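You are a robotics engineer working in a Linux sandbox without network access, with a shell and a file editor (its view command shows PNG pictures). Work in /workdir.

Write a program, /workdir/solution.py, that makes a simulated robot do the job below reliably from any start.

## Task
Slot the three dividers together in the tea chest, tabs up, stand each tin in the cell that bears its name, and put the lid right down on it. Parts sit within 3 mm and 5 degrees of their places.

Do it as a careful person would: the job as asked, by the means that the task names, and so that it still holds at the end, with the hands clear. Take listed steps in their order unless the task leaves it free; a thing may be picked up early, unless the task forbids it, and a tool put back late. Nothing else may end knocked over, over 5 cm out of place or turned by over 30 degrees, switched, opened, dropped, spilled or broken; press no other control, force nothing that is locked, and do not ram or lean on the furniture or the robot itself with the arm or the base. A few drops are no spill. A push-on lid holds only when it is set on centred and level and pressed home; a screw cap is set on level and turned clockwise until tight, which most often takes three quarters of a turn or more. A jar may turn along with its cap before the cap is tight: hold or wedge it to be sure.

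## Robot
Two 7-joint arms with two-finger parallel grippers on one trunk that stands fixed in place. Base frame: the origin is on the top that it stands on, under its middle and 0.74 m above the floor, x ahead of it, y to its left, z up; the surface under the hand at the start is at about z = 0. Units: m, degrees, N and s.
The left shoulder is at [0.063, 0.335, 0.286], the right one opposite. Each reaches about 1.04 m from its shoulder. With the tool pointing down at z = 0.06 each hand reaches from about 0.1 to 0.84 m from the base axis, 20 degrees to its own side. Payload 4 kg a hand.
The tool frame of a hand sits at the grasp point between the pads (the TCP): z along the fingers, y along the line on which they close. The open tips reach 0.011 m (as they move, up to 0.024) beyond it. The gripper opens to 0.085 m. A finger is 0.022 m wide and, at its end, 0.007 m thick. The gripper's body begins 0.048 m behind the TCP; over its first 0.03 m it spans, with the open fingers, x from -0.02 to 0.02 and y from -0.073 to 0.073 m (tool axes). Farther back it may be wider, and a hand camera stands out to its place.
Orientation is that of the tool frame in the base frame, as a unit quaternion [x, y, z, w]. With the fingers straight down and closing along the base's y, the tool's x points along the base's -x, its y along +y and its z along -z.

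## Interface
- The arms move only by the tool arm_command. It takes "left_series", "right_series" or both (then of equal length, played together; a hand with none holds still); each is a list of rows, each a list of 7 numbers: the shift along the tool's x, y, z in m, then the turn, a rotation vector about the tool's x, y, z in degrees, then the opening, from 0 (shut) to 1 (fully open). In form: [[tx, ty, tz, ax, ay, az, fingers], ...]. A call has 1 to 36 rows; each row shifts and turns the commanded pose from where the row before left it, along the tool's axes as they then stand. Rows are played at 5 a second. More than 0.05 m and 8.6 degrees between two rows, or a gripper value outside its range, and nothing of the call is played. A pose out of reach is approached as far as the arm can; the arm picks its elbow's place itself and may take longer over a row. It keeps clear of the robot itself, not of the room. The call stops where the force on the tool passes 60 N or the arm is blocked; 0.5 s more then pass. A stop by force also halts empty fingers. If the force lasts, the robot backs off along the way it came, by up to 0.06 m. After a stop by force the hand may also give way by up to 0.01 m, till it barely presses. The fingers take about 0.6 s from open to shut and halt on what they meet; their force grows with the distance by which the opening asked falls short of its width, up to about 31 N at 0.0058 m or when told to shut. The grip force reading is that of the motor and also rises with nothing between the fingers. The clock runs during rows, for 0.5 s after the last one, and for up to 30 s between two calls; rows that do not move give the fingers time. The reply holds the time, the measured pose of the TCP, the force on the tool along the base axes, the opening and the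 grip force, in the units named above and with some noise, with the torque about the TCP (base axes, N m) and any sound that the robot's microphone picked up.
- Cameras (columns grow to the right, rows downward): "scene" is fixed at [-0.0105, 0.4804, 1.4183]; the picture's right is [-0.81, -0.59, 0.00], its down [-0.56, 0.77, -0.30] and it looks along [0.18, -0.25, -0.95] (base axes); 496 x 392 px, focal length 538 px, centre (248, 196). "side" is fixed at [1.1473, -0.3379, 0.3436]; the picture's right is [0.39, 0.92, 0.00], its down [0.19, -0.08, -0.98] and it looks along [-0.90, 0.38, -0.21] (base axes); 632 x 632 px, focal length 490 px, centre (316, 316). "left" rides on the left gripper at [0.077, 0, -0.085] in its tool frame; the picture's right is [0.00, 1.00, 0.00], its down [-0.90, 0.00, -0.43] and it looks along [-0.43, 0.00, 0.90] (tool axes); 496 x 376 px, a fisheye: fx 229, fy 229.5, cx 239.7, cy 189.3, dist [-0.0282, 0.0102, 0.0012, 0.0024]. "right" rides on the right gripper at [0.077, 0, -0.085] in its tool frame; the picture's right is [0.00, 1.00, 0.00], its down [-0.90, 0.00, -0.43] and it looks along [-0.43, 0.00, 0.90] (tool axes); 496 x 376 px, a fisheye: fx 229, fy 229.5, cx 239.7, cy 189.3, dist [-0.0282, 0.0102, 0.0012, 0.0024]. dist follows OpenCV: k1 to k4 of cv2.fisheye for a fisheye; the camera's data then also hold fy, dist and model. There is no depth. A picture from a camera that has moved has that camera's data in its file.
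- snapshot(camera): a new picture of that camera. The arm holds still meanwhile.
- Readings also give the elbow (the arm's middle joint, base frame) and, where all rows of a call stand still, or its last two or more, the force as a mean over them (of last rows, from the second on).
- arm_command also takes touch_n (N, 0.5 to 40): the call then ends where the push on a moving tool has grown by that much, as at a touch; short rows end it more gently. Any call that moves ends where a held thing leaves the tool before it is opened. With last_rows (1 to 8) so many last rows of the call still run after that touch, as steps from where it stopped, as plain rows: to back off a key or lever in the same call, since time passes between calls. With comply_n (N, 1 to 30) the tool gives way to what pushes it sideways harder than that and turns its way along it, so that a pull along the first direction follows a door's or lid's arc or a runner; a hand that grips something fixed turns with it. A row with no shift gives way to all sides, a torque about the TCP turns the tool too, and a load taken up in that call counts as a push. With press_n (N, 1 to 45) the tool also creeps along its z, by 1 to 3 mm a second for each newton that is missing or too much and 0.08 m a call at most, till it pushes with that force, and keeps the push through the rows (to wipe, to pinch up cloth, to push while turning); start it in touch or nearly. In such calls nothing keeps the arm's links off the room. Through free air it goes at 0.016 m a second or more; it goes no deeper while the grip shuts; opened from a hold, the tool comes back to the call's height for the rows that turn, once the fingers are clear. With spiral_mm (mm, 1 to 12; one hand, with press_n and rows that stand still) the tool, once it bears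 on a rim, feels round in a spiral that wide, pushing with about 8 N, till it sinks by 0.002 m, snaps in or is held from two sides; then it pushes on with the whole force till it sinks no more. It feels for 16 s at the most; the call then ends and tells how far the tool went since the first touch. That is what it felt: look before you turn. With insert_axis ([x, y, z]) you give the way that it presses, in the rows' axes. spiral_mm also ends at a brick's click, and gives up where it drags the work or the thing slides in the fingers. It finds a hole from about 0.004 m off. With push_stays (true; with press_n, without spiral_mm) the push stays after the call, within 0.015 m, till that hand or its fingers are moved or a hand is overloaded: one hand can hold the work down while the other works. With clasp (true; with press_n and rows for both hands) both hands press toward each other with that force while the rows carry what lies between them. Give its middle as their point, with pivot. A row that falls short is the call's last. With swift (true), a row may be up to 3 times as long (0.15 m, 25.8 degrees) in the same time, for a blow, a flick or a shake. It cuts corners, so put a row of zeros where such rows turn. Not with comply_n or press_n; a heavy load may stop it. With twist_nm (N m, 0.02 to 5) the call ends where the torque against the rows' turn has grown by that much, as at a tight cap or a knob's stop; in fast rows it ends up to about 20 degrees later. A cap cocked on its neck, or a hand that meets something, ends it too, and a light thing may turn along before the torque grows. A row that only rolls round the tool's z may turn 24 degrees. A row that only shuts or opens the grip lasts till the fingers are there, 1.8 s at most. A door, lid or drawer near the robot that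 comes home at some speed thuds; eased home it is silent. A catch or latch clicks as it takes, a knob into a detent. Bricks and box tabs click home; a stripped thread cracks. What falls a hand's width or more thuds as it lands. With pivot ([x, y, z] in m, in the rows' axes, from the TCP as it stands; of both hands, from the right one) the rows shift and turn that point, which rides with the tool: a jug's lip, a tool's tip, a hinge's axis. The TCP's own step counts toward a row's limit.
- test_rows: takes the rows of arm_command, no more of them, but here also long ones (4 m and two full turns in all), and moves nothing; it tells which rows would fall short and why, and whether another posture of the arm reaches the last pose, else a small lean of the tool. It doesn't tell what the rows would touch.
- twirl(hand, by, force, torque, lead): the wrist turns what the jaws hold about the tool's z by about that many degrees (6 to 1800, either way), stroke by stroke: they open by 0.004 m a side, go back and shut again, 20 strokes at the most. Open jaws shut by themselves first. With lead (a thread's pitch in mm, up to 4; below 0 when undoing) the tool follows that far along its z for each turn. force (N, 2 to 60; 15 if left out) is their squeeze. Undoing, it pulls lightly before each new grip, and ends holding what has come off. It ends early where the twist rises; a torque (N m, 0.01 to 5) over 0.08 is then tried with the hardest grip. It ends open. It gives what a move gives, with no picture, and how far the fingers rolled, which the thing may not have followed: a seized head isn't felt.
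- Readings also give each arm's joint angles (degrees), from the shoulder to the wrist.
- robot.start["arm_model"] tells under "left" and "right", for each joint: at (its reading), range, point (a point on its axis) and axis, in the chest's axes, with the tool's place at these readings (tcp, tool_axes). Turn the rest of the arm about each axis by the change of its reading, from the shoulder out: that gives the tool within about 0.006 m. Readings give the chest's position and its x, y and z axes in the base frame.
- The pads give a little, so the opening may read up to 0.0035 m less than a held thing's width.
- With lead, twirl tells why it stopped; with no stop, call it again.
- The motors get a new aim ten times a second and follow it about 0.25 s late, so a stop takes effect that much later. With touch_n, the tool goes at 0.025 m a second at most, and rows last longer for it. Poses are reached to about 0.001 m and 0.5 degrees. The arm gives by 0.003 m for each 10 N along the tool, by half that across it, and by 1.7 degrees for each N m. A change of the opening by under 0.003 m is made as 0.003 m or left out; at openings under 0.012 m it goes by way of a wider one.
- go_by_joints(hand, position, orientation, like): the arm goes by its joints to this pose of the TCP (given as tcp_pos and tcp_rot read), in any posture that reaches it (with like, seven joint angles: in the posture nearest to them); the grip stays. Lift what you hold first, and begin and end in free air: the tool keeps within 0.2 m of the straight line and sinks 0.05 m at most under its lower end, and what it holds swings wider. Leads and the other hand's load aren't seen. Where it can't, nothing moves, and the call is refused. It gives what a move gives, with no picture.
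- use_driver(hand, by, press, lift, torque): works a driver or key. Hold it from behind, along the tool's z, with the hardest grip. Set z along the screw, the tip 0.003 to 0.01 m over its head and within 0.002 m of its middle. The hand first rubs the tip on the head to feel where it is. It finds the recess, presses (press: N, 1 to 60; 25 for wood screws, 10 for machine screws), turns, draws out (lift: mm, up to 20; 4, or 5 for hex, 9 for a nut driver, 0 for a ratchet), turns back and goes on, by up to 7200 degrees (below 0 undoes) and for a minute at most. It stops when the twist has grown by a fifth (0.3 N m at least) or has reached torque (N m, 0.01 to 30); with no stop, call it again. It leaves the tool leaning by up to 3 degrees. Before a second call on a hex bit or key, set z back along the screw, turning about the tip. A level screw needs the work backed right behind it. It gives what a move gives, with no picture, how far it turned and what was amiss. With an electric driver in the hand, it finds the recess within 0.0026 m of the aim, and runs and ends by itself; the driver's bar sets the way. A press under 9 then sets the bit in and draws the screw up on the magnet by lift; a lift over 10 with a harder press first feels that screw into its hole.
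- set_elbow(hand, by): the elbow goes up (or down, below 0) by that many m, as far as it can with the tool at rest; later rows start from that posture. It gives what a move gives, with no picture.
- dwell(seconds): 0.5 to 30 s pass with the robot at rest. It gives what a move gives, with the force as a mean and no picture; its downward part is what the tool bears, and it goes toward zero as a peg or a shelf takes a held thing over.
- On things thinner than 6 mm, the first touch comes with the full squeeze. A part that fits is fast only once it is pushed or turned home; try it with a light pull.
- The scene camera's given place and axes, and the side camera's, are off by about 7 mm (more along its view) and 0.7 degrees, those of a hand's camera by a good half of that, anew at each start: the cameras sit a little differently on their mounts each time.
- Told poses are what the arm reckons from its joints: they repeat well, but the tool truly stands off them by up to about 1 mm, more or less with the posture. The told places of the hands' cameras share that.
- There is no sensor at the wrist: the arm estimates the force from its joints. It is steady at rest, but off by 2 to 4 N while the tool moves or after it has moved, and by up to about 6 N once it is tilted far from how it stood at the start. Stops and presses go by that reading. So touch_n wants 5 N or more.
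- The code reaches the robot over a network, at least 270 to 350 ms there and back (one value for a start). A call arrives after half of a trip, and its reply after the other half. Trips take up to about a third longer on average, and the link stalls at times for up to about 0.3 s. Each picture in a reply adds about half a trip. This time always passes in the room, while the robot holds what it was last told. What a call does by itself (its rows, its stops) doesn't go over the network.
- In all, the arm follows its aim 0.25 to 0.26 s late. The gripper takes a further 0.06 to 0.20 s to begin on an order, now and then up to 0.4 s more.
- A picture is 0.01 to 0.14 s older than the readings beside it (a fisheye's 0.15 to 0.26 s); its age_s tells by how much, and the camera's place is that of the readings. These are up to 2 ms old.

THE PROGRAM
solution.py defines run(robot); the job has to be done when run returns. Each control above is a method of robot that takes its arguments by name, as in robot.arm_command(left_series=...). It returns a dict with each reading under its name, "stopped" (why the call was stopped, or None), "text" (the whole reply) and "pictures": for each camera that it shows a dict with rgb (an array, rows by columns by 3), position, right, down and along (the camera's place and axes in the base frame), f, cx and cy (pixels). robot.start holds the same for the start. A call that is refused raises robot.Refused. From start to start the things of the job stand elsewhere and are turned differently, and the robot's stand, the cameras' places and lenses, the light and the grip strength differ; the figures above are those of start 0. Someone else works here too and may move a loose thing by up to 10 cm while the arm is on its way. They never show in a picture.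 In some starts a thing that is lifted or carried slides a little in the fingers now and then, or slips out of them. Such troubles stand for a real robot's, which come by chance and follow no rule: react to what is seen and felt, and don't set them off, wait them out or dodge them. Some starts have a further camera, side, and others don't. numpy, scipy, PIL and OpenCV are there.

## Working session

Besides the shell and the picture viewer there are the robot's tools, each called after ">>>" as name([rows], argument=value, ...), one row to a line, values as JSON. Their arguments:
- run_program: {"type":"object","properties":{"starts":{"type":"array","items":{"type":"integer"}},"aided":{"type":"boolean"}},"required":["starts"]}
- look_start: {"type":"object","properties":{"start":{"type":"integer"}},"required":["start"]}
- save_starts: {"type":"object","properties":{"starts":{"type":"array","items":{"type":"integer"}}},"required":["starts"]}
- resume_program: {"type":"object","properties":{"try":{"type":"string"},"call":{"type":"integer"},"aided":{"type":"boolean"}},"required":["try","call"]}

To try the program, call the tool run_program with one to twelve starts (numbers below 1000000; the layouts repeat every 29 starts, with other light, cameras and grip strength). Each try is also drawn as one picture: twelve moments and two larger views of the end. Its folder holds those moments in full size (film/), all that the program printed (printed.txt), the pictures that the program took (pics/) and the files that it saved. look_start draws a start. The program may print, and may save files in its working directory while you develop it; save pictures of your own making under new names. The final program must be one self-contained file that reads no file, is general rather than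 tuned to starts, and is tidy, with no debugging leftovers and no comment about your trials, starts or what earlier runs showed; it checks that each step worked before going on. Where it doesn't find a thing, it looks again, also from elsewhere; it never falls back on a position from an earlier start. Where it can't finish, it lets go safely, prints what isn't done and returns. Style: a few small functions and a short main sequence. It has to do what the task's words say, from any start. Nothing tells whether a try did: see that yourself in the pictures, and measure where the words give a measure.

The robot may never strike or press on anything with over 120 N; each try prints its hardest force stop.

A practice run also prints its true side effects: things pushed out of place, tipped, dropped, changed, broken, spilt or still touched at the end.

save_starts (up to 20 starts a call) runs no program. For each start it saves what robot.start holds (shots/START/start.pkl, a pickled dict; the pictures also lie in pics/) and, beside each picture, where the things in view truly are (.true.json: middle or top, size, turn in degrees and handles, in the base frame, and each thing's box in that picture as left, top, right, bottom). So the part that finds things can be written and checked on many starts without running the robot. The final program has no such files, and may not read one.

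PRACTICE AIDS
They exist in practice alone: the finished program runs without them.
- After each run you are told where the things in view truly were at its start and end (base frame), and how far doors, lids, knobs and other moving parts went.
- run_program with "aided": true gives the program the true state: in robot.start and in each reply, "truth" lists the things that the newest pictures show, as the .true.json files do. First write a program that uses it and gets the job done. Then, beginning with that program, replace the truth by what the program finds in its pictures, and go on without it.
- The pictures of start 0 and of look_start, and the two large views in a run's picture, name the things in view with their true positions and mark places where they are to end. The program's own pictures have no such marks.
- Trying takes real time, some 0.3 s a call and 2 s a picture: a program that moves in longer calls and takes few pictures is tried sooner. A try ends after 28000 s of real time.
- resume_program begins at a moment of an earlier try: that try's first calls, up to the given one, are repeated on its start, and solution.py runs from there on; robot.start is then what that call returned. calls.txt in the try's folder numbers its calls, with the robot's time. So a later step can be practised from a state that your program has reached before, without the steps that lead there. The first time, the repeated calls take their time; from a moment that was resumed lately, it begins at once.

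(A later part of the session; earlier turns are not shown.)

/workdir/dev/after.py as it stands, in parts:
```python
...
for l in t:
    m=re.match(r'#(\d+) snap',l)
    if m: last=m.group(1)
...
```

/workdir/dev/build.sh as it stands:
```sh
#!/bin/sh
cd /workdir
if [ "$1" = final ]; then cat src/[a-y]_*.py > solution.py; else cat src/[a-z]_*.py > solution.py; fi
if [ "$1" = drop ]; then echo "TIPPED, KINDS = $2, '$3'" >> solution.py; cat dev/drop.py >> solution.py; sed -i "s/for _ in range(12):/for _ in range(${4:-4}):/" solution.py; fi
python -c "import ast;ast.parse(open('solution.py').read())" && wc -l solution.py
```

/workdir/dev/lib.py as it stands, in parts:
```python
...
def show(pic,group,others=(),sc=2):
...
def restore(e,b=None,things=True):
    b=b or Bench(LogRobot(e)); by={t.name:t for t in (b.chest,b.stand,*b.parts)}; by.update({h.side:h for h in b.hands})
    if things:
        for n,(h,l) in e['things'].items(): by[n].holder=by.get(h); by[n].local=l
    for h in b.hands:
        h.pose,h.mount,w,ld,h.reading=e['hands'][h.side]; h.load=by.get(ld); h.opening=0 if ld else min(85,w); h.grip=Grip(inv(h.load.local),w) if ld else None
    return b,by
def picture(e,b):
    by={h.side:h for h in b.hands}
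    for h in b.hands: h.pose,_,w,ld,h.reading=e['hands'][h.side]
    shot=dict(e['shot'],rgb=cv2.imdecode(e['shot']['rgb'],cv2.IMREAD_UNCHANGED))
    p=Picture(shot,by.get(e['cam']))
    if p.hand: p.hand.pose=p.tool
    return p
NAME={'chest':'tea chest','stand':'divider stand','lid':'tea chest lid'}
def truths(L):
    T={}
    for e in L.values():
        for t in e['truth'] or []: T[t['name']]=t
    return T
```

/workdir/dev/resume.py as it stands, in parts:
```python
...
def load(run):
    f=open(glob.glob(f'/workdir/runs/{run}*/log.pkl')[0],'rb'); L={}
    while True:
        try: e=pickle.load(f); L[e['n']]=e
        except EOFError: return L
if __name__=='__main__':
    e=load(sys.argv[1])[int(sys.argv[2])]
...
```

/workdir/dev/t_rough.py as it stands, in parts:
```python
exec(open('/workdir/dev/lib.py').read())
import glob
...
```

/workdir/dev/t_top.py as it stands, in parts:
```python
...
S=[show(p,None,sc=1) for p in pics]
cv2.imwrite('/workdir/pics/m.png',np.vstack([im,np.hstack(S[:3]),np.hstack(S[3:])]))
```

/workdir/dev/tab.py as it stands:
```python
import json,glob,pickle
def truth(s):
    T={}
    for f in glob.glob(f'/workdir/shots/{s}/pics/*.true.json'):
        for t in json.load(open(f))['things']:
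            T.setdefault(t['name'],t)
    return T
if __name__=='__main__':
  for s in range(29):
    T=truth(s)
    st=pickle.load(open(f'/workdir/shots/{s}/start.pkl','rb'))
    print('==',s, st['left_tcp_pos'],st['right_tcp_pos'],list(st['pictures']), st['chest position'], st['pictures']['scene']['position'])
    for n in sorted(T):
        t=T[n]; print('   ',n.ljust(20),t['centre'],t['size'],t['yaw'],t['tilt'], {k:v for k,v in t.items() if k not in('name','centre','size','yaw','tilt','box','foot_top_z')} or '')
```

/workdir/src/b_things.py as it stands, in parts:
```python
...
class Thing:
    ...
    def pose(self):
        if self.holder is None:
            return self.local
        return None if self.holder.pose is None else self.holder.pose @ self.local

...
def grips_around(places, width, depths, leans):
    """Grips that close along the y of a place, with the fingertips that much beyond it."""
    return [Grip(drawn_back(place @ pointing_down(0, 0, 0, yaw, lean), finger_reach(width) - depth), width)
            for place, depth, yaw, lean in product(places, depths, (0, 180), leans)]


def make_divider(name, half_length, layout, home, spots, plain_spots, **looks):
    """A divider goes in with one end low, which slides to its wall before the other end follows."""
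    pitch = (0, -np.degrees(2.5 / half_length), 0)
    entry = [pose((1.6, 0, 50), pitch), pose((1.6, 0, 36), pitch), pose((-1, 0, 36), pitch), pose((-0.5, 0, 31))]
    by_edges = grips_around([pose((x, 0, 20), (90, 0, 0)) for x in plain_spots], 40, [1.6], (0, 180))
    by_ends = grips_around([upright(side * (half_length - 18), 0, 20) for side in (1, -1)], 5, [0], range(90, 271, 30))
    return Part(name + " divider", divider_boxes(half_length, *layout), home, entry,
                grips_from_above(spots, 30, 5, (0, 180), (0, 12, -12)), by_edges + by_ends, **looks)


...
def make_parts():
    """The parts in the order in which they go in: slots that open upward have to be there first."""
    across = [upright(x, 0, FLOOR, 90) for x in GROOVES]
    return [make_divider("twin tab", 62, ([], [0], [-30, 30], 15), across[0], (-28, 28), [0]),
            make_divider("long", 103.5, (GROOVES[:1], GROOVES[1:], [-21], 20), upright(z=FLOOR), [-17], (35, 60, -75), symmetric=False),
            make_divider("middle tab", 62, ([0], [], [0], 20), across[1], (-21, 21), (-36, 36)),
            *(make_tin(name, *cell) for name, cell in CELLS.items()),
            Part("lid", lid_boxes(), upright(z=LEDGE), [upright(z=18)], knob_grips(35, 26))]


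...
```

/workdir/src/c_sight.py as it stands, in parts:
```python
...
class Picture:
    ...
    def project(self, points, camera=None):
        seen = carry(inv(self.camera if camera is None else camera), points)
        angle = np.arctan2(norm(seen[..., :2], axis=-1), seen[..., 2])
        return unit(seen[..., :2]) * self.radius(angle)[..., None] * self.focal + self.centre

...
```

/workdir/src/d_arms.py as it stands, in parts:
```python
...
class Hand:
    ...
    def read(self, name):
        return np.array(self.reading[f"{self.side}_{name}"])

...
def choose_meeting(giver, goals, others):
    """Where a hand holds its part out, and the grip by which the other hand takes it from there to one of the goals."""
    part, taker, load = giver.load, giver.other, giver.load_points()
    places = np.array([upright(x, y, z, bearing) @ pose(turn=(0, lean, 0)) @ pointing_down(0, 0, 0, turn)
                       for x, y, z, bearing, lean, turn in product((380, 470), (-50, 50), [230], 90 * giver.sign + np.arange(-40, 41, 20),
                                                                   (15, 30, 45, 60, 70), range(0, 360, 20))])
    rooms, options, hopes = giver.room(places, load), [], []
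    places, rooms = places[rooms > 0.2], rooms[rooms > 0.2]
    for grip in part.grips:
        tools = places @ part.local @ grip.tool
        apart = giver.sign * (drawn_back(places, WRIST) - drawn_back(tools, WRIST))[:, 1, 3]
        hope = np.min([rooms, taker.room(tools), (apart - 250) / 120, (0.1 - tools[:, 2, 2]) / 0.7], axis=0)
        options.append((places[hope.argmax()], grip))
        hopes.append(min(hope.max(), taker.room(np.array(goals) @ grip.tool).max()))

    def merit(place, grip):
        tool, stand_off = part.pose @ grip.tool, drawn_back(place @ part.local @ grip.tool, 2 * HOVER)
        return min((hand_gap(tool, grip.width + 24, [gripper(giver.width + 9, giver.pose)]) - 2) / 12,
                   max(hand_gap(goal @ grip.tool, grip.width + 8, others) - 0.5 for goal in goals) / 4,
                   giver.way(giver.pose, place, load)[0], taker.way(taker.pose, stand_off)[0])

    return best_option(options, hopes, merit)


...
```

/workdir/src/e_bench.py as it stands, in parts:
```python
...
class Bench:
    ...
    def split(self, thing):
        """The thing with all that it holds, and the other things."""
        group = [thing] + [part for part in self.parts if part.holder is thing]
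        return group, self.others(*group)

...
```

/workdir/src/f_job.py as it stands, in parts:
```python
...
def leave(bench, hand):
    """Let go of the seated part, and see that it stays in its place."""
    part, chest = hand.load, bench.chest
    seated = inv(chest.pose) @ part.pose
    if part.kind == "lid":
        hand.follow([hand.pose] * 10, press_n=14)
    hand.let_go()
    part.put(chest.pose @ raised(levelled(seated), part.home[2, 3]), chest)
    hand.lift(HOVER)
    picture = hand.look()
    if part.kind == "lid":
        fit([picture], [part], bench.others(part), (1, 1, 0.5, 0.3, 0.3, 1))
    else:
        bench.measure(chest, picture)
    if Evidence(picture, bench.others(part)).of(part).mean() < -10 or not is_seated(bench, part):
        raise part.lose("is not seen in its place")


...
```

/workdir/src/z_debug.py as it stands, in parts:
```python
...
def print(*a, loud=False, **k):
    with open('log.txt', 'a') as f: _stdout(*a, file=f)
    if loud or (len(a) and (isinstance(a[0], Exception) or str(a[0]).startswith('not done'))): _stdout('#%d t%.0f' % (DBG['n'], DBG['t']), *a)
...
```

```bash
cd /workdir; python - <<'E'
def sub(path, old, new):
    t=open(path).read(); assert t.count(old)==1, (path, old); open(path,'w').write(t.replace(old,new))
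B,D='src/b_things.py','src/d_arms.py'
sub(B,'''    by_edges = grips_around([pose((x, 0, 20), (90, 0, 0)) for x in plain_spots], 40, [1.6], (0, 180))
''','''    by_edges = [grip for x, height in plain_spots
                for grip in grips_around([pose((x, 0, height / 2), (90, 0, 0))], height, [1.6], (0, 180))]
''')
sub(B,'(-28, 28), [0]),','(-28, 28), product((30, -30), [58])),')
sub(B,'[-17], (35, 60, -75), symmetric','[-17], product((35, 60, -75), [40]), symmetric')
sub(B,'(-21, 21), (-36, 36)),','(-21, 21), product((36, -36), [40])),')
sub(D,'product((380, 470), (-50, 50), [230]','product((480, 400), (40 * giver.sign, -40 * giver.sign), [230]')
E
python dev/t_rough.py 12 | grep -v "^[lr].m\|^[ba]...[mk]\|earl"; dev/build.sh drop 0.4 "divider tin lid" 4
```

```text
twin t 277 -190 270  left w58 [588. -69. 20. -21. -0. 0. -0.] 0.1s | giver [574. -12. 230. 12. -37. -26. 9.] q [ 12. 44. 0. 72. -39. 89. 7.] taker [374. 18. 253. -58. 44. -28. -12.] q [ 18. 23. 0. 115. -73. 52. 9.] gap 18 1.3s
long d 495 90 330  left w40 [532. -29. 23. -1. -0. 0. -0.] 0.1s | giver [611. -6. 230. 26. -50. -50. 26.] q [ 6. 57. 0. 68. -54. 103. 15.] taker [439. 30. 278. 110. -20. 18. -3.] q [ 30. 21. 0. 92. -28. 58. 127.] gap 22 0.9s
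middle 527 301 170  left w40 [432. -3. 23. -7. 0. 0. -0.] 0.1s | giver [513. -4. 230. 145. 58. -15. -9.] q [ 4. 42. 0. 91. -58. 80. -126.] taker [345. 44. 240. -64. 30. 10. 3.] q [ 44. 13. 0. 114. -10. 21. -58.] gap 17 1.2s
rooibo 566 -280 174  right w62 [ 508. 5. 51. -102. 0. -0. -0.] 0.1s | giver [420. -0. 230. -74. 33. -62. -21.] q [ -0. 39. 0. 112. -80. 73. 9.] taker [ 313. -53. 258. -127. 19. -40. -7.] q [ 53. 12. 0. 122. 73. 22. 56.] gap 30 9.6s
mint t 514 308 238  left w34 [457. -3. 56. -29. 0. -0. -0.] 0.1s | giver [574. -12. 230. 77. 13. -43. -5.] q [ 12. 44. 0. 72. -39. 89. -73.] taker [358. 15. 243. -55. 45. -19. -8.] q [ 15. 20. 0. 117. -74. 44. 11.] gap 20 8.8s
twin t 579 -205 92  right w58 [ 549. 16. 20. -104. 0. 0. 0.] 0.1s | giver [420. -0. 230. 74. 33. 62. 21.] q [ -0. 39. 0. 112. -80. 73. 109.] taker [ 351. -45. 284. -135. 19. -38. -7.] q [ 45. 13. 0. 112. 45. 20. 90.] gap 28 1.0s
long d 228 -194 275  left w40 [584. -73. 23. -12. -0. 0. 0.] 0.0s | giver [611. -6. 230. 26. -50. -50. 26.] q [ 6. 57. 0. 68. -54. 103. 15.] taker [439. 30. 278. 110. -20. 18. -3.] q [ 30. 21. 0. 92. -28. 58. 127.] gap 22 0.7s
middle 242 -237 102  left w40 [560. -72. 23. -6. 0. 0. -0.] 0.0s | giver [513. -4. 230. 145. 58. -15. -9.] q [ 4. 42. 0. 91. -58. 80. -126.] taker [345. 44. 240. -64. 30. 10. 3.] q [ 44. 13. 0. 114. -10. 21. -58.] gap 17 0.8s
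1405 solution.py
```

>>> run_program(starts=[0,1,2,14], aided=true)

```text
start 0: the program ran to its end; ended at 1957 s after 593 calls; force stops 1, the hardest at 60 N; side effects: none; picture: runs/012_start0/film.png
truly, at the start (base frame, m): tea chest middle [0.267, 0.061, 0.027], turned 86.0 degrees; mint tin middle [0.07, 0.437, 0.031], turned -166.0 degrees; assam tin middle [0.364, 0.367, 0.031], turned 121.0 degrees; earl grey tin middle [0.124, 0.124, 0.031], turned -140.0 degrees; lemon tin middle [0.447, 0.256, 0.031], turned -176.0 degrees; rooibos tin middle [0.186, 0.281, 0.031], turned -58.0 degrees; breakfast tin middle [0.409, 0.481, 0.031], turned -148.0 degrees; twin tab divider middle [0.246, -0.149, 0.035], turned 178.0 degrees; long divider middle [0.247, -0.104, 0.035], turned 178.0 degrees; middle tab divider middle [0.244, -0.194, 0.035], turned 178.0 degrees; tea chest lid middle [0.322, -0.343, 0.028], turned 166.0 degrees; divider stand middle [0.246, -0.149, 0.011], turned 88.0 degrees
truly, at the end (base frame, m): tea chest middle [0.266, 0.061, 0.027], turned 85.0 degrees; mint tin middle [0.292, -0.023, 0.041], turned 85.0 degrees; assam tin middle [0.274, 0.224, 0.025], turned 61.0 degrees; earl grey tin middle [0.303, 0.116, 0.041], turned 85.0 degrees; lemon tin middle [0.228, -0.018, 0.041], turned 85.0 degrees; rooibos tin middle [0.233, 0.043, 0.041], turned -95.0 degrees; breakfast tin middle [0.242, 0.123, 0.041], turned -94.0 degrees; twin tab divider middle [0.261, 0.004, 0.039], turned 175.0 degrees; long divider middle [0.266, 0.061, 0.039], turned 85.0 degrees; middle tab divider middle [0.271, -0.079, 0.016], turned 177.0 degrees; tea chest lid middle [0.266, 0.062, 0.074], turned -95.0 degrees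; mug middle [0.01, -0.5, 0.048], turned -140.0 degrees
#43 t160 the twin tab divider slipped out of the fingers
#81 t283 the long divider slipped out of the fingers
#141 t481 the middle tab divider slipped out of the fingers
#152 t516 there is no room for the hands
#176 t610 there is no room for the hands
#201 t708 there is no room for the hands
#201 t708 FAILED middle tab divider
#210 t729 the lemon tin slipped out of the fingers
#250 t850 the rooibos tin slipped out of the fingers
#302 t1019 the rooibos tin slipped out of the fingers
#352 t1178 the breakfast tin slipped out of the fingers
#389 t1286 the mint tin slipped out of the fingers
#467 t1524 the assam tin slipped out of the fingers
#482 t1576 the assam tin was missed by the fingers
#498 t1636 the assam tin was missed by the fingers
#515 t1698 the assam tin was missed by the fingers
#515 t1698 FAILED assam tin
#526 t1735 the earl grey tin slipped out of the fingers
#564 t1862 the lid slipped out of the fingers

start 1: the program ran to its end; ended at 2337 s after 753 calls; force stops 2, the hardest at 65 N; side effects: tc rooibos is still touched; picture: runs/012_start1/film.png
truly, at the start (base frame, m): tea chest middle [0.327, 0.039, 0.027], turned -106.0 degrees; mint tin middle [0.372, -0.26, 0.031], turned -113.0 degrees; assam tin middle [0.176, -0.192, 0.031], turned -71.0 degrees; earl grey tin middle [0.394, -0.152, 0.031], turned -101.0 degrees; lemon tin middle [0.288, -0.185, 0.031], turned 82.0 degrees; rooibos tin middle [0.488, -0.235, 0.031], turned -166.0 degrees; breakfast tin middle [0.289, -0.454, 0.031], turned 103.0 degrees; twin tab divider middle [0.252, 0.273, 0.035], turned 9.0 degrees; long divider middle [0.259, 0.228, 0.035], turned 9.0 degrees; middle tab divider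 middle [0.245, 0.317, 0.035], turned 9.0 degrees; tea chest lid middle [0.345, 0.434, 0.028], turned -178.0 degrees; divider stand middle [0.252, 0.273, 0.011], turned -81.0 degrees; mug middle [0.59, -0.5, 0.048], turned 40.0 degrees
truly, at the end (base frame, m): tea chest middle [0.328, 0.038, 0.027], turned -106.0 degrees; mint tin middle [0.372, -0.26, 0.031], turned -113.0 degrees; assam tin middle [0.171, -0.194, 0.031], turned -72.0 degrees; earl grey tin middle [0.388, -0.152, 0.031], turned -95.0 degrees; lemon tin middle [0.436, 0.237, 0.031], turned 115.0 degrees; rooibos tin middle [0.44, 0.24, 0.093], turned -4.0 degrees; breakfast tin middle [0.289, -0.454, 0.031], turned 103.0 degrees; twin tab divider middle [0.349, 0.09, 0.035], turned 11.0 degrees; long divider middle [0.513, 0.062, 0.029], turned -115.0 degrees; middle tab divider middle [0.232, 0.309, 0.025], turned 9.0 degrees; tea chest lid middle [0.345, 0.434, 0.028], turned -178.0 degrees; divider stand middle [0.252, 0.272, 0.011], turned -81.0 degrees; mug middle [0.59, -0.5, 0.048], turned 40.0 degrees; mug middle [0.59, 0.6, 0.048], turned 40.0 degrees
#43 t156 the twin tab divider slipped out of the fingers
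#97 t326 the twin tab divider was not found
#151 t536 there is no room for the hands
#219 t775 the twin tab divider was not found
#219 t775 FAILED twin tab divider
#231 t820 row 1 steps farther than a row can; nothing moved
#274 t932 the long divider does not go in
#341 t1116 the long divider does not go in
#388 t1240 the long divider does not go in
#388 t1240 FAILED long divider
#405 t1294 the middle tab divider slipped out of the fingers
#416 t1328 there is no room for the hands
#441 t1420 there is no room for the hands
#465 t1515 there is no room for the hands
#465 t1515 FAILED middle tab divider
#476 t1549 the lemon tin slipped out of the fingers
#525 t1674 the lemon tin does not go in
#571 t1803 the lemon tin does not go in
#639 t2006 the lemon tin does not go in
#639 t2006 FAILED lemon tin
#658 t2064 the rooibos tin slipped out of the fingers
#703 t2181 the rooibos tin does not go in
#748 t2310 the rooibos tin does not go in
#751 t2326 the left hand did not get through
#751 t2326 FAILED rooibos tin
#753 t2337 Traceback (most recent call last):
  File "solution.py", line 1371, in run
    try: _run(_Robot(robot))
         ~~~~^^^^^^^^^^^^^^^
  File "solution.py", line 1288, in run
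    while left and install(bench, left[0]):
                   ~~~~~~~^^^^^^^^^^^^^^^^
  File "solution.py", line 1404, in install
    if part.holder in bench.hands: put_down(bench, part.holder)
                                   ~~~~~~~~^^^^^^^^^^^^^^^^^^^^
  File "solution.py", line 1338, in g
    try: r = f(*a, **k)
             ~^^^^^^^^^
  File "solution.py", line 1250, in put_down
    hand.travel(raised(tool, 30))
    ~~~~~~~~~~~^^^^^^^^^^^^^^^^^^
  File "solution.py", line 827, in travel
    raise Blocked(f"the {self.side} hand did not get through")
<run_path>.Blocked: the left hand did not get through

start 2: the program ran to its end; ended at 3164 s after 984 calls; force stops 0; side effects: tc breakfast is still touched; tc breakfast does not stay where it was left; picture: runs/012_start2/film.png
truly, at the start (base frame, m): tea chest middle [0.263, -0.024, 0.027], turned -171.0 degrees; mint tin middle [0.169, 0.451, 0.031], turned 41.0 degrees; assam tin middle [0.424, 0.278, 0.031], turned -58.0 degrees; earl grey tin middle [0.027, 0.111, 0.031], turned 96.0 degrees; lemon tin middle [0.366, 0.192, 0.031], turned 115.0 degrees; rooibos tin middle [0.271, 0.217, 0.031], turned 13.0 degrees; breakfast tin middle [0.265, 0.329, 0.031], turned 92.0 degrees; twin tab divider middle [0.246, -0.214, 0.035], turned 174.0 degrees; long divider middle [0.251, -0.17, 0.035], turned 174.0 degrees; middle tab divider middle [0.242, -0.259, 0.035], turned 174.0 degrees; tea chest lid middle [0.328, -0.44, 0.028], turned -133.0 degrees; divider stand middle [0.246, -0.214, 0.011], turned 84.0 degrees
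truly, at the end (base frame, m): tea chest middle [0.263, -0.025, 0.027], turned -171.0 degrees; mint tin middle [0.169, 0.451, 0.031], turned 41.0 degrees; assam tin middle [0.424, 0.278, 0.031], turned -58.0 degrees; earl grey tin middle [0.027, 0.112, 0.031], turned 95.0 degrees; lemon tin middle [0.405, -0.2, 0.033], turned -20.0 degrees; rooibos tin middle [0.273, 0.191, 0.031], turned -8.0 degrees; breakfast tin middle [0.404, -0.163, 0.076], turned -3.0 degrees; twin tab divider middle [0.32, -0.016, 0.039], turned -81.0 degrees; long divider middle [0.238, -0.029, 0.058], turned -167.0 degrees; middle tab divider middle [0.419, 0.409, 0.029], turned -155.0 degrees; tea chest lid middle [0.328, -0.44, 0.028], turned -133.0 degrees; divider stand middle [0.246, -0.214, 0.011], turned 84.0 degrees; mug middle [0.01, 0.55, 0.048], turned -140.0 degrees
#43 t159 the twin tab divider slipped out of the fingers
#104 t352 the twin tab divider was not found
#185 t626 the twin tab divider was not found
#270 t911 the twin tab divider was not found
#270 t911 FAILED twin tab divider
#281 t951 the long divider slipped out of the fingers
#347 t1172 the long divider was not found
#425 t1448 the long divider was not found
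#506 t1735 the long divider was not found
#506 t1735 FAILED long divider
#516 t1769 the middle tab divider slipped out of the fingers
#557 t1888 the chest is not where it was
#585 t1993 the chest is not where it was
#626 t2138 the chest is not where it was
#626 t2138 FAILED middle tab divider
#640 t2182 the lemon tin was missed by the fingers
#658 t2236 the lemon tin slipped out of the fingers
#676 t2287 the lemon tin slipped out of the fingers
#735 t2443 the lemon tin does not go in
#735 t2443 FAILED lemon tin
#753 t2508 the rooibos tin slipped out of the fingers
#800 t2626 the rooibos tin does not go in
#846 t2749 the rooibos tin does not go in
#849 t2764 the rooibos tin slipped out of the fingers
#849 t2764 FAILED rooibos tin
#862 t2798 the breakfast tin slipped out of the fingers
#930 t3001 the breakfast tin does not go in
#977 t3127 the breakfast tin does not go in
#980 t3145 the right hand did not get through
#980 t3145 FAILED breakfast tin
#984 t3164 Traceback (most recent call last):
  File "solution.py", line 1371, in run
    try: _run(_Robot(robot))
         ~~~~^^^^^^^^^^^^^^^
  File "solution.py", line 1288, in run
    while left and install(bench, left[0]):
                   ~~~~~~~^^^^^^^^^^^^^^^^
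  File "solution.py", line 1404, in install
    if part.holder in bench.hands: put_down(bench, part.holder)
                                   ~~~~~~~~^^^^^^^^^^^^^^^^^^^^
  File "solution.py", line 1338, in g
    try: r = f(*a, **k)
             ~^^^^^^^^^
  File "solution.py", line 1250, in put_down
    hand.travel(raised(tool, 30))
    ~~~~~~~~~~~^^^^^^^^^^^^^^^^^^
  File "solution.py", line 827, in travel
    raise Blocked(f"the {self.side} hand did not get through")
<run_path>.Blocked: the right hand did not get through

start 14: the program ran to its end; ended at 2416 s after 734 calls; force stops 0; side effects: none; picture: runs/012_start14/film.png
truly, at the start (base frame, m): tea chest middle [0.341, -0.004, 0.027], turned 168.0 degrees; mint tin middle [0.136, 0.39, 0.031], turned 81.0 degrees; assam tin middle [0.456, 0.194, 0.031], turned 43.0 degrees; earl grey tin middle [0.16, 0.108, 0.031], turned -175.0 degrees; lemon tin middle [0.291, 0.174, 0.031], turned 100.0 degrees; rooibos tin middle [0.181, 0.292, 0.031], turned -1.0 degrees; breakfast tin middle [0.418, 0.431, 0.031], turned -32.0 degrees; twin tab divider middle [0.433, -0.214, 0.035], turned -173.0 degrees; long divider middle [0.427, -0.169, 0.035], turned -173.0 degrees; middle tab divider middle [0.439, -0.258, 0.035], turned -173.0 degrees; tea chest lid middle [0.414, -0.397, 0.028], turned 165.0 degrees; divider stand middle [0.433, -0.214, 0.011], turned 97.0 degrees
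truly, at the end (base frame, m): tea chest middle [0.341, -0.004, 0.027], turned 168.0 degrees; mint tin middle [0.425, 0.009, 0.041], turned -13.0 degrees; assam tin middle [0.368, 0.022, 0.041], turned 168.0 degrees; earl grey tin middle [0.289, 0.038, 0.041], turned 168.0 degrees; lemon tin middle [0.412, -0.051, 0.041], turned -13.0 degrees; rooibos tin middle [0.355, -0.038, 0.041], turned -13.0 degrees; breakfast tin middle [0.278, -0.021, 0.041], turned -13.0 degrees; twin tab divider middle [0.445, -0.21, 0.035], turned -173.0 degrees; long divider middle [0.411, -0.133, 0.014], turned -172.0 degrees; middle tab divider middle [0.326, 0.0, 0.039], turned -103.0 degrees; tea chest lid middle [0.342, -0.004, 0.074], turned -12.0 degrees; divider stand middle [0.439, -0.211, 0.011], turned 97.0 degrees; mug middle [0.06, -0.55, 0.048], turned -140.0 degrees; mug middle [0.06, 0.55, 0.048], turned -140.0 degrees
#43 t150 the twin tab divider slipped out of the fingers
#103 t334 the twin tab divider was not found
#179 t589 the twin tab divider was not found
#255 t860 the twin tab divider was not found
#255 t860 FAILED twin tab divider
#265 t892 the long divider slipped out of the fingers
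#285 t964 there is no room for the hands
#311 t1058 there is no room for the hands
#336 t1148 there is no room for the hands
#336 t1148 FAILED long divider
#345 t1167 the middle tab divider slipped out of the fingers
#386 t1284 the lemon tin slipped out of the fingers
#425 t1407 the rooibos tin slipped out of the fingers
#475 t1570 the breakfast tin slipped out of the fingers
#511 t1684 the mint tin slipped out of the fingers
#522 t1722 there is no room for the hands
#554 t1832 there is no room for the hands
#617 t2038 the assam tin slipped out of the fingers
#667 t2208 the earl grey tin slipped out of the fingers
#705 t2326 the lid slipped out of the fingers
```

```bash
cd /workdir; cat > dev/drops.py <<'E'
"""drops.py RUN... : list the first seek after each slip"""
import re,sys
def cases(run):
    out=[]; snaps=[]; fresh=False
    for l in open(f'/workdir/runs/{run}/log.txt'):
        m=re.match(r'#(\d+) snap',l)
        if m: snaps.append(int(m.group(1)))
        if not l.startswith(' ') and ('slipped' in l or 'missed' in l or 'not seen in its' in l): fresh=True; snaps=[]
        if l.startswith('    locate') and fresh:
            fresh=False; out.append((snaps,re.sub(r'\s+',' ',l)))
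    return out
if __name__=='__main__':
  for run in sys.argv[1:]:
    print(run)
    for s,l in cases(run): print(' ',s[0],len(s),l[8:])
E
python dev/drops.py 012_start{0,1,2,14} | sed 's/ divider//; s/ tin//; s/\([0-9]\{2,\}\)\.[0-9]*/\1/g'
```

```text
012_start0
  45 10 twin tab [0.34 0.9 ] spot [259 2.4 75] centre [251 4.2 57] up [ 0.35 -0.03 0.94] x [ 0.93 -0.07 -0.35] true [250 4.] z10 yaw 175 tilt 20 (11s) 
  85 16 long [2.38 0.44] spot [256 -10 101] centre [285 -77 42] up [0.45 0.73 0.52] x [-0.89 0.39 0.22] true [285 -74] z5 yaw 157 tilt 68 (7.9s) 
  143 26 middle tab [1.94 0.62] spot [276 11 102] centre [273 -79 14] up [-0.04 -0.91 0.41] x [-1. 0.05 0.02] true [271 -79] z-1 yaw 177 tilt 61 (6.4s) 
  212 12 lemon [2.39 0.8 ] spot [447 255 58] centre [446 256 29] up [-0.01 -0. 1. ] x [1. 0.07 0.01] true [446 256] z0 yaw -176 tilt 0 (5.6s) 
  254 19 rooibos [0.55 0.35] spot [232 109 101] centre [233 29 36] up [-0.12 -0.94 -0.33] x [ 0.48 -0.34 0.81] true [297 457] z0 yaw 110 tilt 90 (6.0s) 
  304 12 rooibos [2.4 0.87] spot [489 50 198] centre [446 -21 23] up [ 0.78 -0.62 -0.01] x [0.62 0.78 0.01] true [445 -21] z0 yaw -129 tilt 90 (5.2s) 
  354 10 breakfast [1.25 0.83] spot [374 244 102] centre [397 288 29] up [ 0.02 -0.01 1. ] x [0.39 0.92 0. ] true [396 289] z0 yaw -114 tilt 0 (5.6s) 
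  391 26 mint [2.2 0.26] spot [146 456 100] centre [ 19 590 43] up [-1. -0.09 0.03] x [ 0.09 -1. -0.03] true [ 83 423] z0 yaw -168 tilt 0 (5.4s) 
  469 4 assam [2.34 0.92] spot [320 199 126] centre [275 223 24] up [-0.87 0.49 0.01] x [ 0.49 0.87 -0. ] true [274 224] z0 yaw 61 tilt 90 (7.6s) 
  486 4 assam [2.32 0.85] spot [302 208 23 ] centre [275 224 23] up [-0.87 0.49 0.01] x [-0.49 -0.87 -0.01] true [274 224] z0 yaw 61 tilt 90 (7.5s) 
  502 4 assam [2.3 0.87] spot [302 208 23] centre [275 224 23] up [-0.87 0.49 0.01] x [0.49 0.87 0. ] true [274 224] z0 yaw 61 tilt 90 (6.0s) 
  530 10 earl grey [0.78 0.79] spot [302 117 91 ] centre [305 119 42] up [-0.02 -0.02 1. ] x [-0.08 -1. -0.02] true [302 118] z10 yaw -95 tilt 0 (7.9s) 
  566 8 lid [2.02 0.7 ] spot [ 322 -342 102] centre [ 321 -340 27] up [0. 0.01 1. ] x [ 0.97 -0.23 -0. ] true [ 321 -339] z0 yaw 167 tilt 0 (11s) 
012_start1
  47 142 twin tab [0.12 0.9 ] spot [344 93 75] centre [352 91 57] up [-0.33 0.09 0.94] x [-0.9 0.26 -0.34] true [353 91] z10 yaw -16 tilt 20 (10s) 
  407 26 middle tab [2.38 0.64] spot [282 277 100 ] centre [231 309 25] up [-0.17 0.97 0.17] x [0.99 0.17 0. ] true [232 309] z18 yaw 9.0 tilt 80 (6.3s) 
  480 66 lemon [2.24 0.87] spot [ 230 -176 106] centre [ 259 -176 31 ] up [-0.01 0. 1. ] x [ 0.1 -0.99 0. ] true [ 259 -177] z0 yaw 96 tilt 0 (5.3s) 
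  660 39 rooibos [2. 0.82] spot [ 492 -214 125] centre [ 464 -174 30] up [-0.01 0. 1. ] x [0.72 0.7 0.01] true [ 464 -175] z0 yaw -135 tilt 0 (5.7s) 
012_start2
  47 99 twin tab [0.22 0.27] spot [319 -17 75] centre [144 -15 191] up [ 0.26 0.97 -0.02] x [-0.1 0. -1. ] true [320 -16] z10 yaw -81 tilt 0 (9.2s) 
  285 99 long [1.93 0.32] spot [260 -26 99] centre [230 -27 62] up [-0.15 0.29 0.95] x [-0.98 -0.17 -0.1 ] true [234 -26] z51 yaw -170 tilt 90 (8.8s) 
  520 36 middle tab [2.21 0.65] spot [ 241 -216 101 ] centre [ 253 -270 24] up [ 0.07 -1. 0.01] x [ 1. 0.07 -0. ] true [ 255 -269] z22 yaw -176 tilt 90 (6.2s) 
  642 5 lemon [2.49 0.9 ] spot [366 190 -1.07] centre [312 125 30] up [-0. -0.01 1. ] x [-0.39 0.92 0.01] true [312 127] z0 yaw 112 tilt 0 (4.6s) 
  660 5 lemon [2.33 0.84] spot [311 124 100] centre [331 97 16] up [ 0.64 -0.77 -0.03] x [ 0.01 -0.03 1. ] true [330 99] z0 yaw 132 tilt 90 (5.9s) 
  678 23 lemon [2.33 0.88] spot [311 122 107] centre [336 110 16 ] up [ 0.73 -0.68 -0.02] x [ 0.01 -0.01 1. ] true [336 111] z0 yaw 136 tilt 90 (5.8s) 
  755 39 rooibos [1.62 0.69] spot [293 -20 100 ] centre [270 10 89] up [-0.56 0.02 0.83] x [ 0.61 -0.67 0.43] true [271 12] z41 yaw 133 tilt 33 (7.2s) 
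  866 45 breakfast [2.41 0.29] spot [166 -33 126] centre [81 41 35] up [-0.15 -0.67 -0.73] x [-0.69 -0.46 0.56] true [82 66] z-11 yaw 155 tilt 133 (6.7s) 
012_start14
  47 92 twin tab [0.2 0.22] spot [ 432 -213 63] centre [ 614 -224 161] up [ 0.85 -0.49 0.17] x [ 0.12 -0.12 -0.98] true [ 433 -213] z6 yaw -173 tilt 0 (8.0s) 
  269 31 long [2.4 0.61] spot [360 -35 102] centre [ 405 -139 14] up [ 0.01 -0.89 0.46] x [-1. -0.02 -0.01] true [ 405 -140] z-1 yaw -179 tilt 61 (7.2s) 
  347 12 middle tab [1.94 0.53] spot [ 415 -147 100] centre [ 405 -185 56] up [-0.65 -0.24 0.72] x [ 0.58 -0.77 0.26] true [ 403 -189] z16 yaw -52 tilt 50 (6.1s) 
  388 10 lemon [2.33 0.92] spot [308 122 100] centre [290 167 30] up [0. 0. 1.] x [ 0.17 -0.99 0. ] true [290 167] z0 yaw 100 tilt 0 (5.3s) 
  429 12 rooibos [2.42 0.9 ] spot [252 250 124] centre [332 233 24] up [ 0.97 -0.24 -0. ] x [ 0.24 0.97 -0. ] true [332 233] z0 yaw 76 tilt 90 (5.6s) 
  477 10 breakfast [1.18 0.95] spot [421 423 101] centre [431 446 30] up [-0. 0. 1.] x [ 0.8 -0.6 0. ] true [430 445] z0 yaw -37 tilt 0 (7.6s) 
  513 40 mint [0.5 0.55] spot [426 8.84 90] centre [428 1.65 37] up [-0.2 -0.94 0.26] x [ 0.98 -0.21 -0.01] true [427 10] z10 yaw -12 tilt 0 (7.3s) 
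  619 12 assam [2.32 0.93] spot [374 75 116] centre [368 124 24] up [-0.09 1. 0.01] x [-1. -0.09 0. ] true [368 123] z0 yaw -175 tilt 90 (7.6s) 
  671 10 earl grey [2.34 0.91] spot [202 91 100] centre [209 128 30] up [0. 0. 1.] x [ 0.78 -0.63 -0. ] true [209 128] z0 yaw 141 tilt 0 (5.3s) 
  707 8 lid [2.2 0.78] spot [ 432 -334 101] centre [ 416 -394 27] up [-0. -0.01 1. ] x [ 0.96 -0.26 -0. ] true [ 415 -394] z0 yaw 165 tilt 0 (9.3s) 
```

```bash
cd /workdir; cat > dev/crop.py <<'E'
"""crop.py RUN:N ... : the four seek views from snapshot N on, cropped round the true place"""
exec(open('/workdir/dev/lib.py').read())
from drops import cases
rows=[]; LL={}
for a in sys.argv[1:]:
    run,n=a.split(':'); L=LL.setdefault(run,None) or load(run); LL[run]=L
    s,l=[c for c in cases(run) if c[0][0]==int(n)][0]; ims=[]
    for k in s[:4]:
        e=L[k]; b,by=restore(e); pic=picture(e,b); name=l[8:].split(' [')[0]
        T=truths({j:L[j] for j in s})[NAME.get(name,name)]
        c=pic.project(np.array(T['centre'])*1e3).round().astype(int).clip(90,(405,285))
        im=show(pic,[],sc=2)[2*c[1]-150:2*c[1]+150,2*c[0]-170:2*c[0]+170].copy(); cv2.putText(im,'%s %d'%(run[9:],k),(5,20),0,.6,(0,255,255),2); ims.append(im)
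    rows.append(np.hstack(ims+[ims[0]*0]*(4-len(ims))))
cv2.imwrite('/workdir/pics/m.png',np.vstack(rows))
E
python - <<'E'
import sys,subprocess; sys.path.insert(0,'/workdir/dev')
from drops import cases
a=[f'{r}:{s[0]}' for r in ('012_start1','012_start2','012_start14','012_start0') for s,l in cases(r) if 'divider' in l]
print(a)
subprocess.run(['python','dev/crop.py',*[a[i] for i in (0,2,3,5)]])
E
```

```text
['012_start1:47', '012_start1:407', '012_start2:47', '012_start2:285', '012_start2:520', '012_start14:47', '012_start14:269', '012_start14:347', '012_start0:45', '012_start0:85', '012_start0:143']Traceback (most recent call last):
  File "/workdir/dev/crop.py", line 10, in <module>
    T=truths({j:L[j] for j in s})[NAME.get(name,name)]
                ~^^^
KeyError: 52
```

```bash
cd /workdir; ls -la runs/012_start1/ | head; sed -i 's/truths({j:L\[j\] for j in s})/truths({j:L[j] for j in s if j in L})/' dev/crop.py; python - <<'E'
import sys; sys.path.insert(0,'/workdir/dev')
from resume import load
L=load('012_start1'); print(sorted(L)[:40], len(L))
E
sed -n '/^#4[3-9] /,/^#5[5-9] /p' runs/012_start1/log.txt | cut -c1-200 | head -30
```

```text
total 81660
drwxr-xr-x  4 agent agent     4096 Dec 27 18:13 .
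drwxr-xr-x 32 agent agent     4096 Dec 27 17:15 ..
-rw-r--r--  1 agent agent    17506 Jan  1  1970 calls.txt
drwxr-xr-x  2 agent agent     4096 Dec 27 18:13 film
-rw-r--r--  1 agent agent  1285636 Jan  1  1970 film.png
-rw-r--r--  1 agent agent 82080462 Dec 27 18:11 log.pkl
-rw-r--r--  1 agent agent   108673 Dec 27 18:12 log.txt
drwxr-xr-x  2 agent agent    20480 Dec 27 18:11 pics
-rw-r--r--  1 agent agent     1879 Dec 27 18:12 printed.txt
[4, 6, 8, 11, 13, 15, 18, 20, 22, 24, 27, 29, 31, 33, 36, 40, 47, 49, 51, 54, 57, 59, 61, 64, 66, 68, 71, 73, 75, 78, 80, 82, 84, 86, 88, 90, 92, 95, 97, 99] 253
#43 t156 R arm 3 [370.3  86.4 131.3] F [-0.4, 0.2, 1.5] w0.0 q [ 51  38  -6  87   7  55 -76]  
   TROUBLE in set_in the twin tab divider slipped out of the fingers
the twin tab divider slipped out of the fingers
#44 t162 R arm 22 [ 397.4 -499.7  272.3] F [-0.6, 0.5, 1.3] w0.0 q [-22  11   6 100  -1  68   3]  
#45 t164 R arm 2 [ 397.7 -499.5  272. ] F [-0.8, 0.6, 1.2] w85.2 q [-22  12   6 100  -1  68   3]  
#46 t167 L arm 15 [376.3  92.6 171.9] F [1.0, 1.4, 2.6] w85.2 q [ 20  30 -16  96   0  67 -35]  
#47 snap left
#48 t172 L arm 15 [346.3 124.5 172.4] F [1.7, 0.3, 2.6] w85.2 q [ 24  13   1 123 -22  40 -97]  
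#49 snap left
#50 t180 L arm 36 [317.7 106.1 171.7] F [1.4, -0.2, 1.7] w85.2 q [ 15  16 -45 124  37  44  87]  
#51 t182 L arm 3 [314.4  93.1 171.9] F [1.2, 0.0, 0.7] w85.2 q [ 15  17 -47 124  38  43  92]  
#52 snap left
#53 t186 L arm 15 [345.1  62.8 171.7] F [-1.3, -0.5, 2.7] w85.2 q [ 34  31 -25  98  22  69  23]  
#54 snap left
    locate twin tab divider [0.12 0.9 ] spot [344.95  93.93  75.24] centre [352.54  91.59  57.53] up [-0.33  0.09  0.94] x [-0.9   0.26 -0.34] true [353.  91.] z10 yaw -16.0 tilt 20 (10.3s)
#55 t202 L arm 19 [399.3 499.6 270.8] F [-0.2, -2.4, 2.2] w85.2 q [-19  12  10 100  -2  68   4]  
```

```bash
cd /workdir; sed -i "s#f=open(glob.glob(f'/workdir/runs/{run}\*/log.pkl')\[0\],'rb')#f=open(sorted(glob.glob(f'/workdir/runs/{run}*/log.pkl'),key=len)[0],'rb')#" dev/resume.py; python dev/crop.py 012_start0:85 012_start0:143 012_start1:407 012_start2:285 012_start14:269
```

```text
(no output)
```

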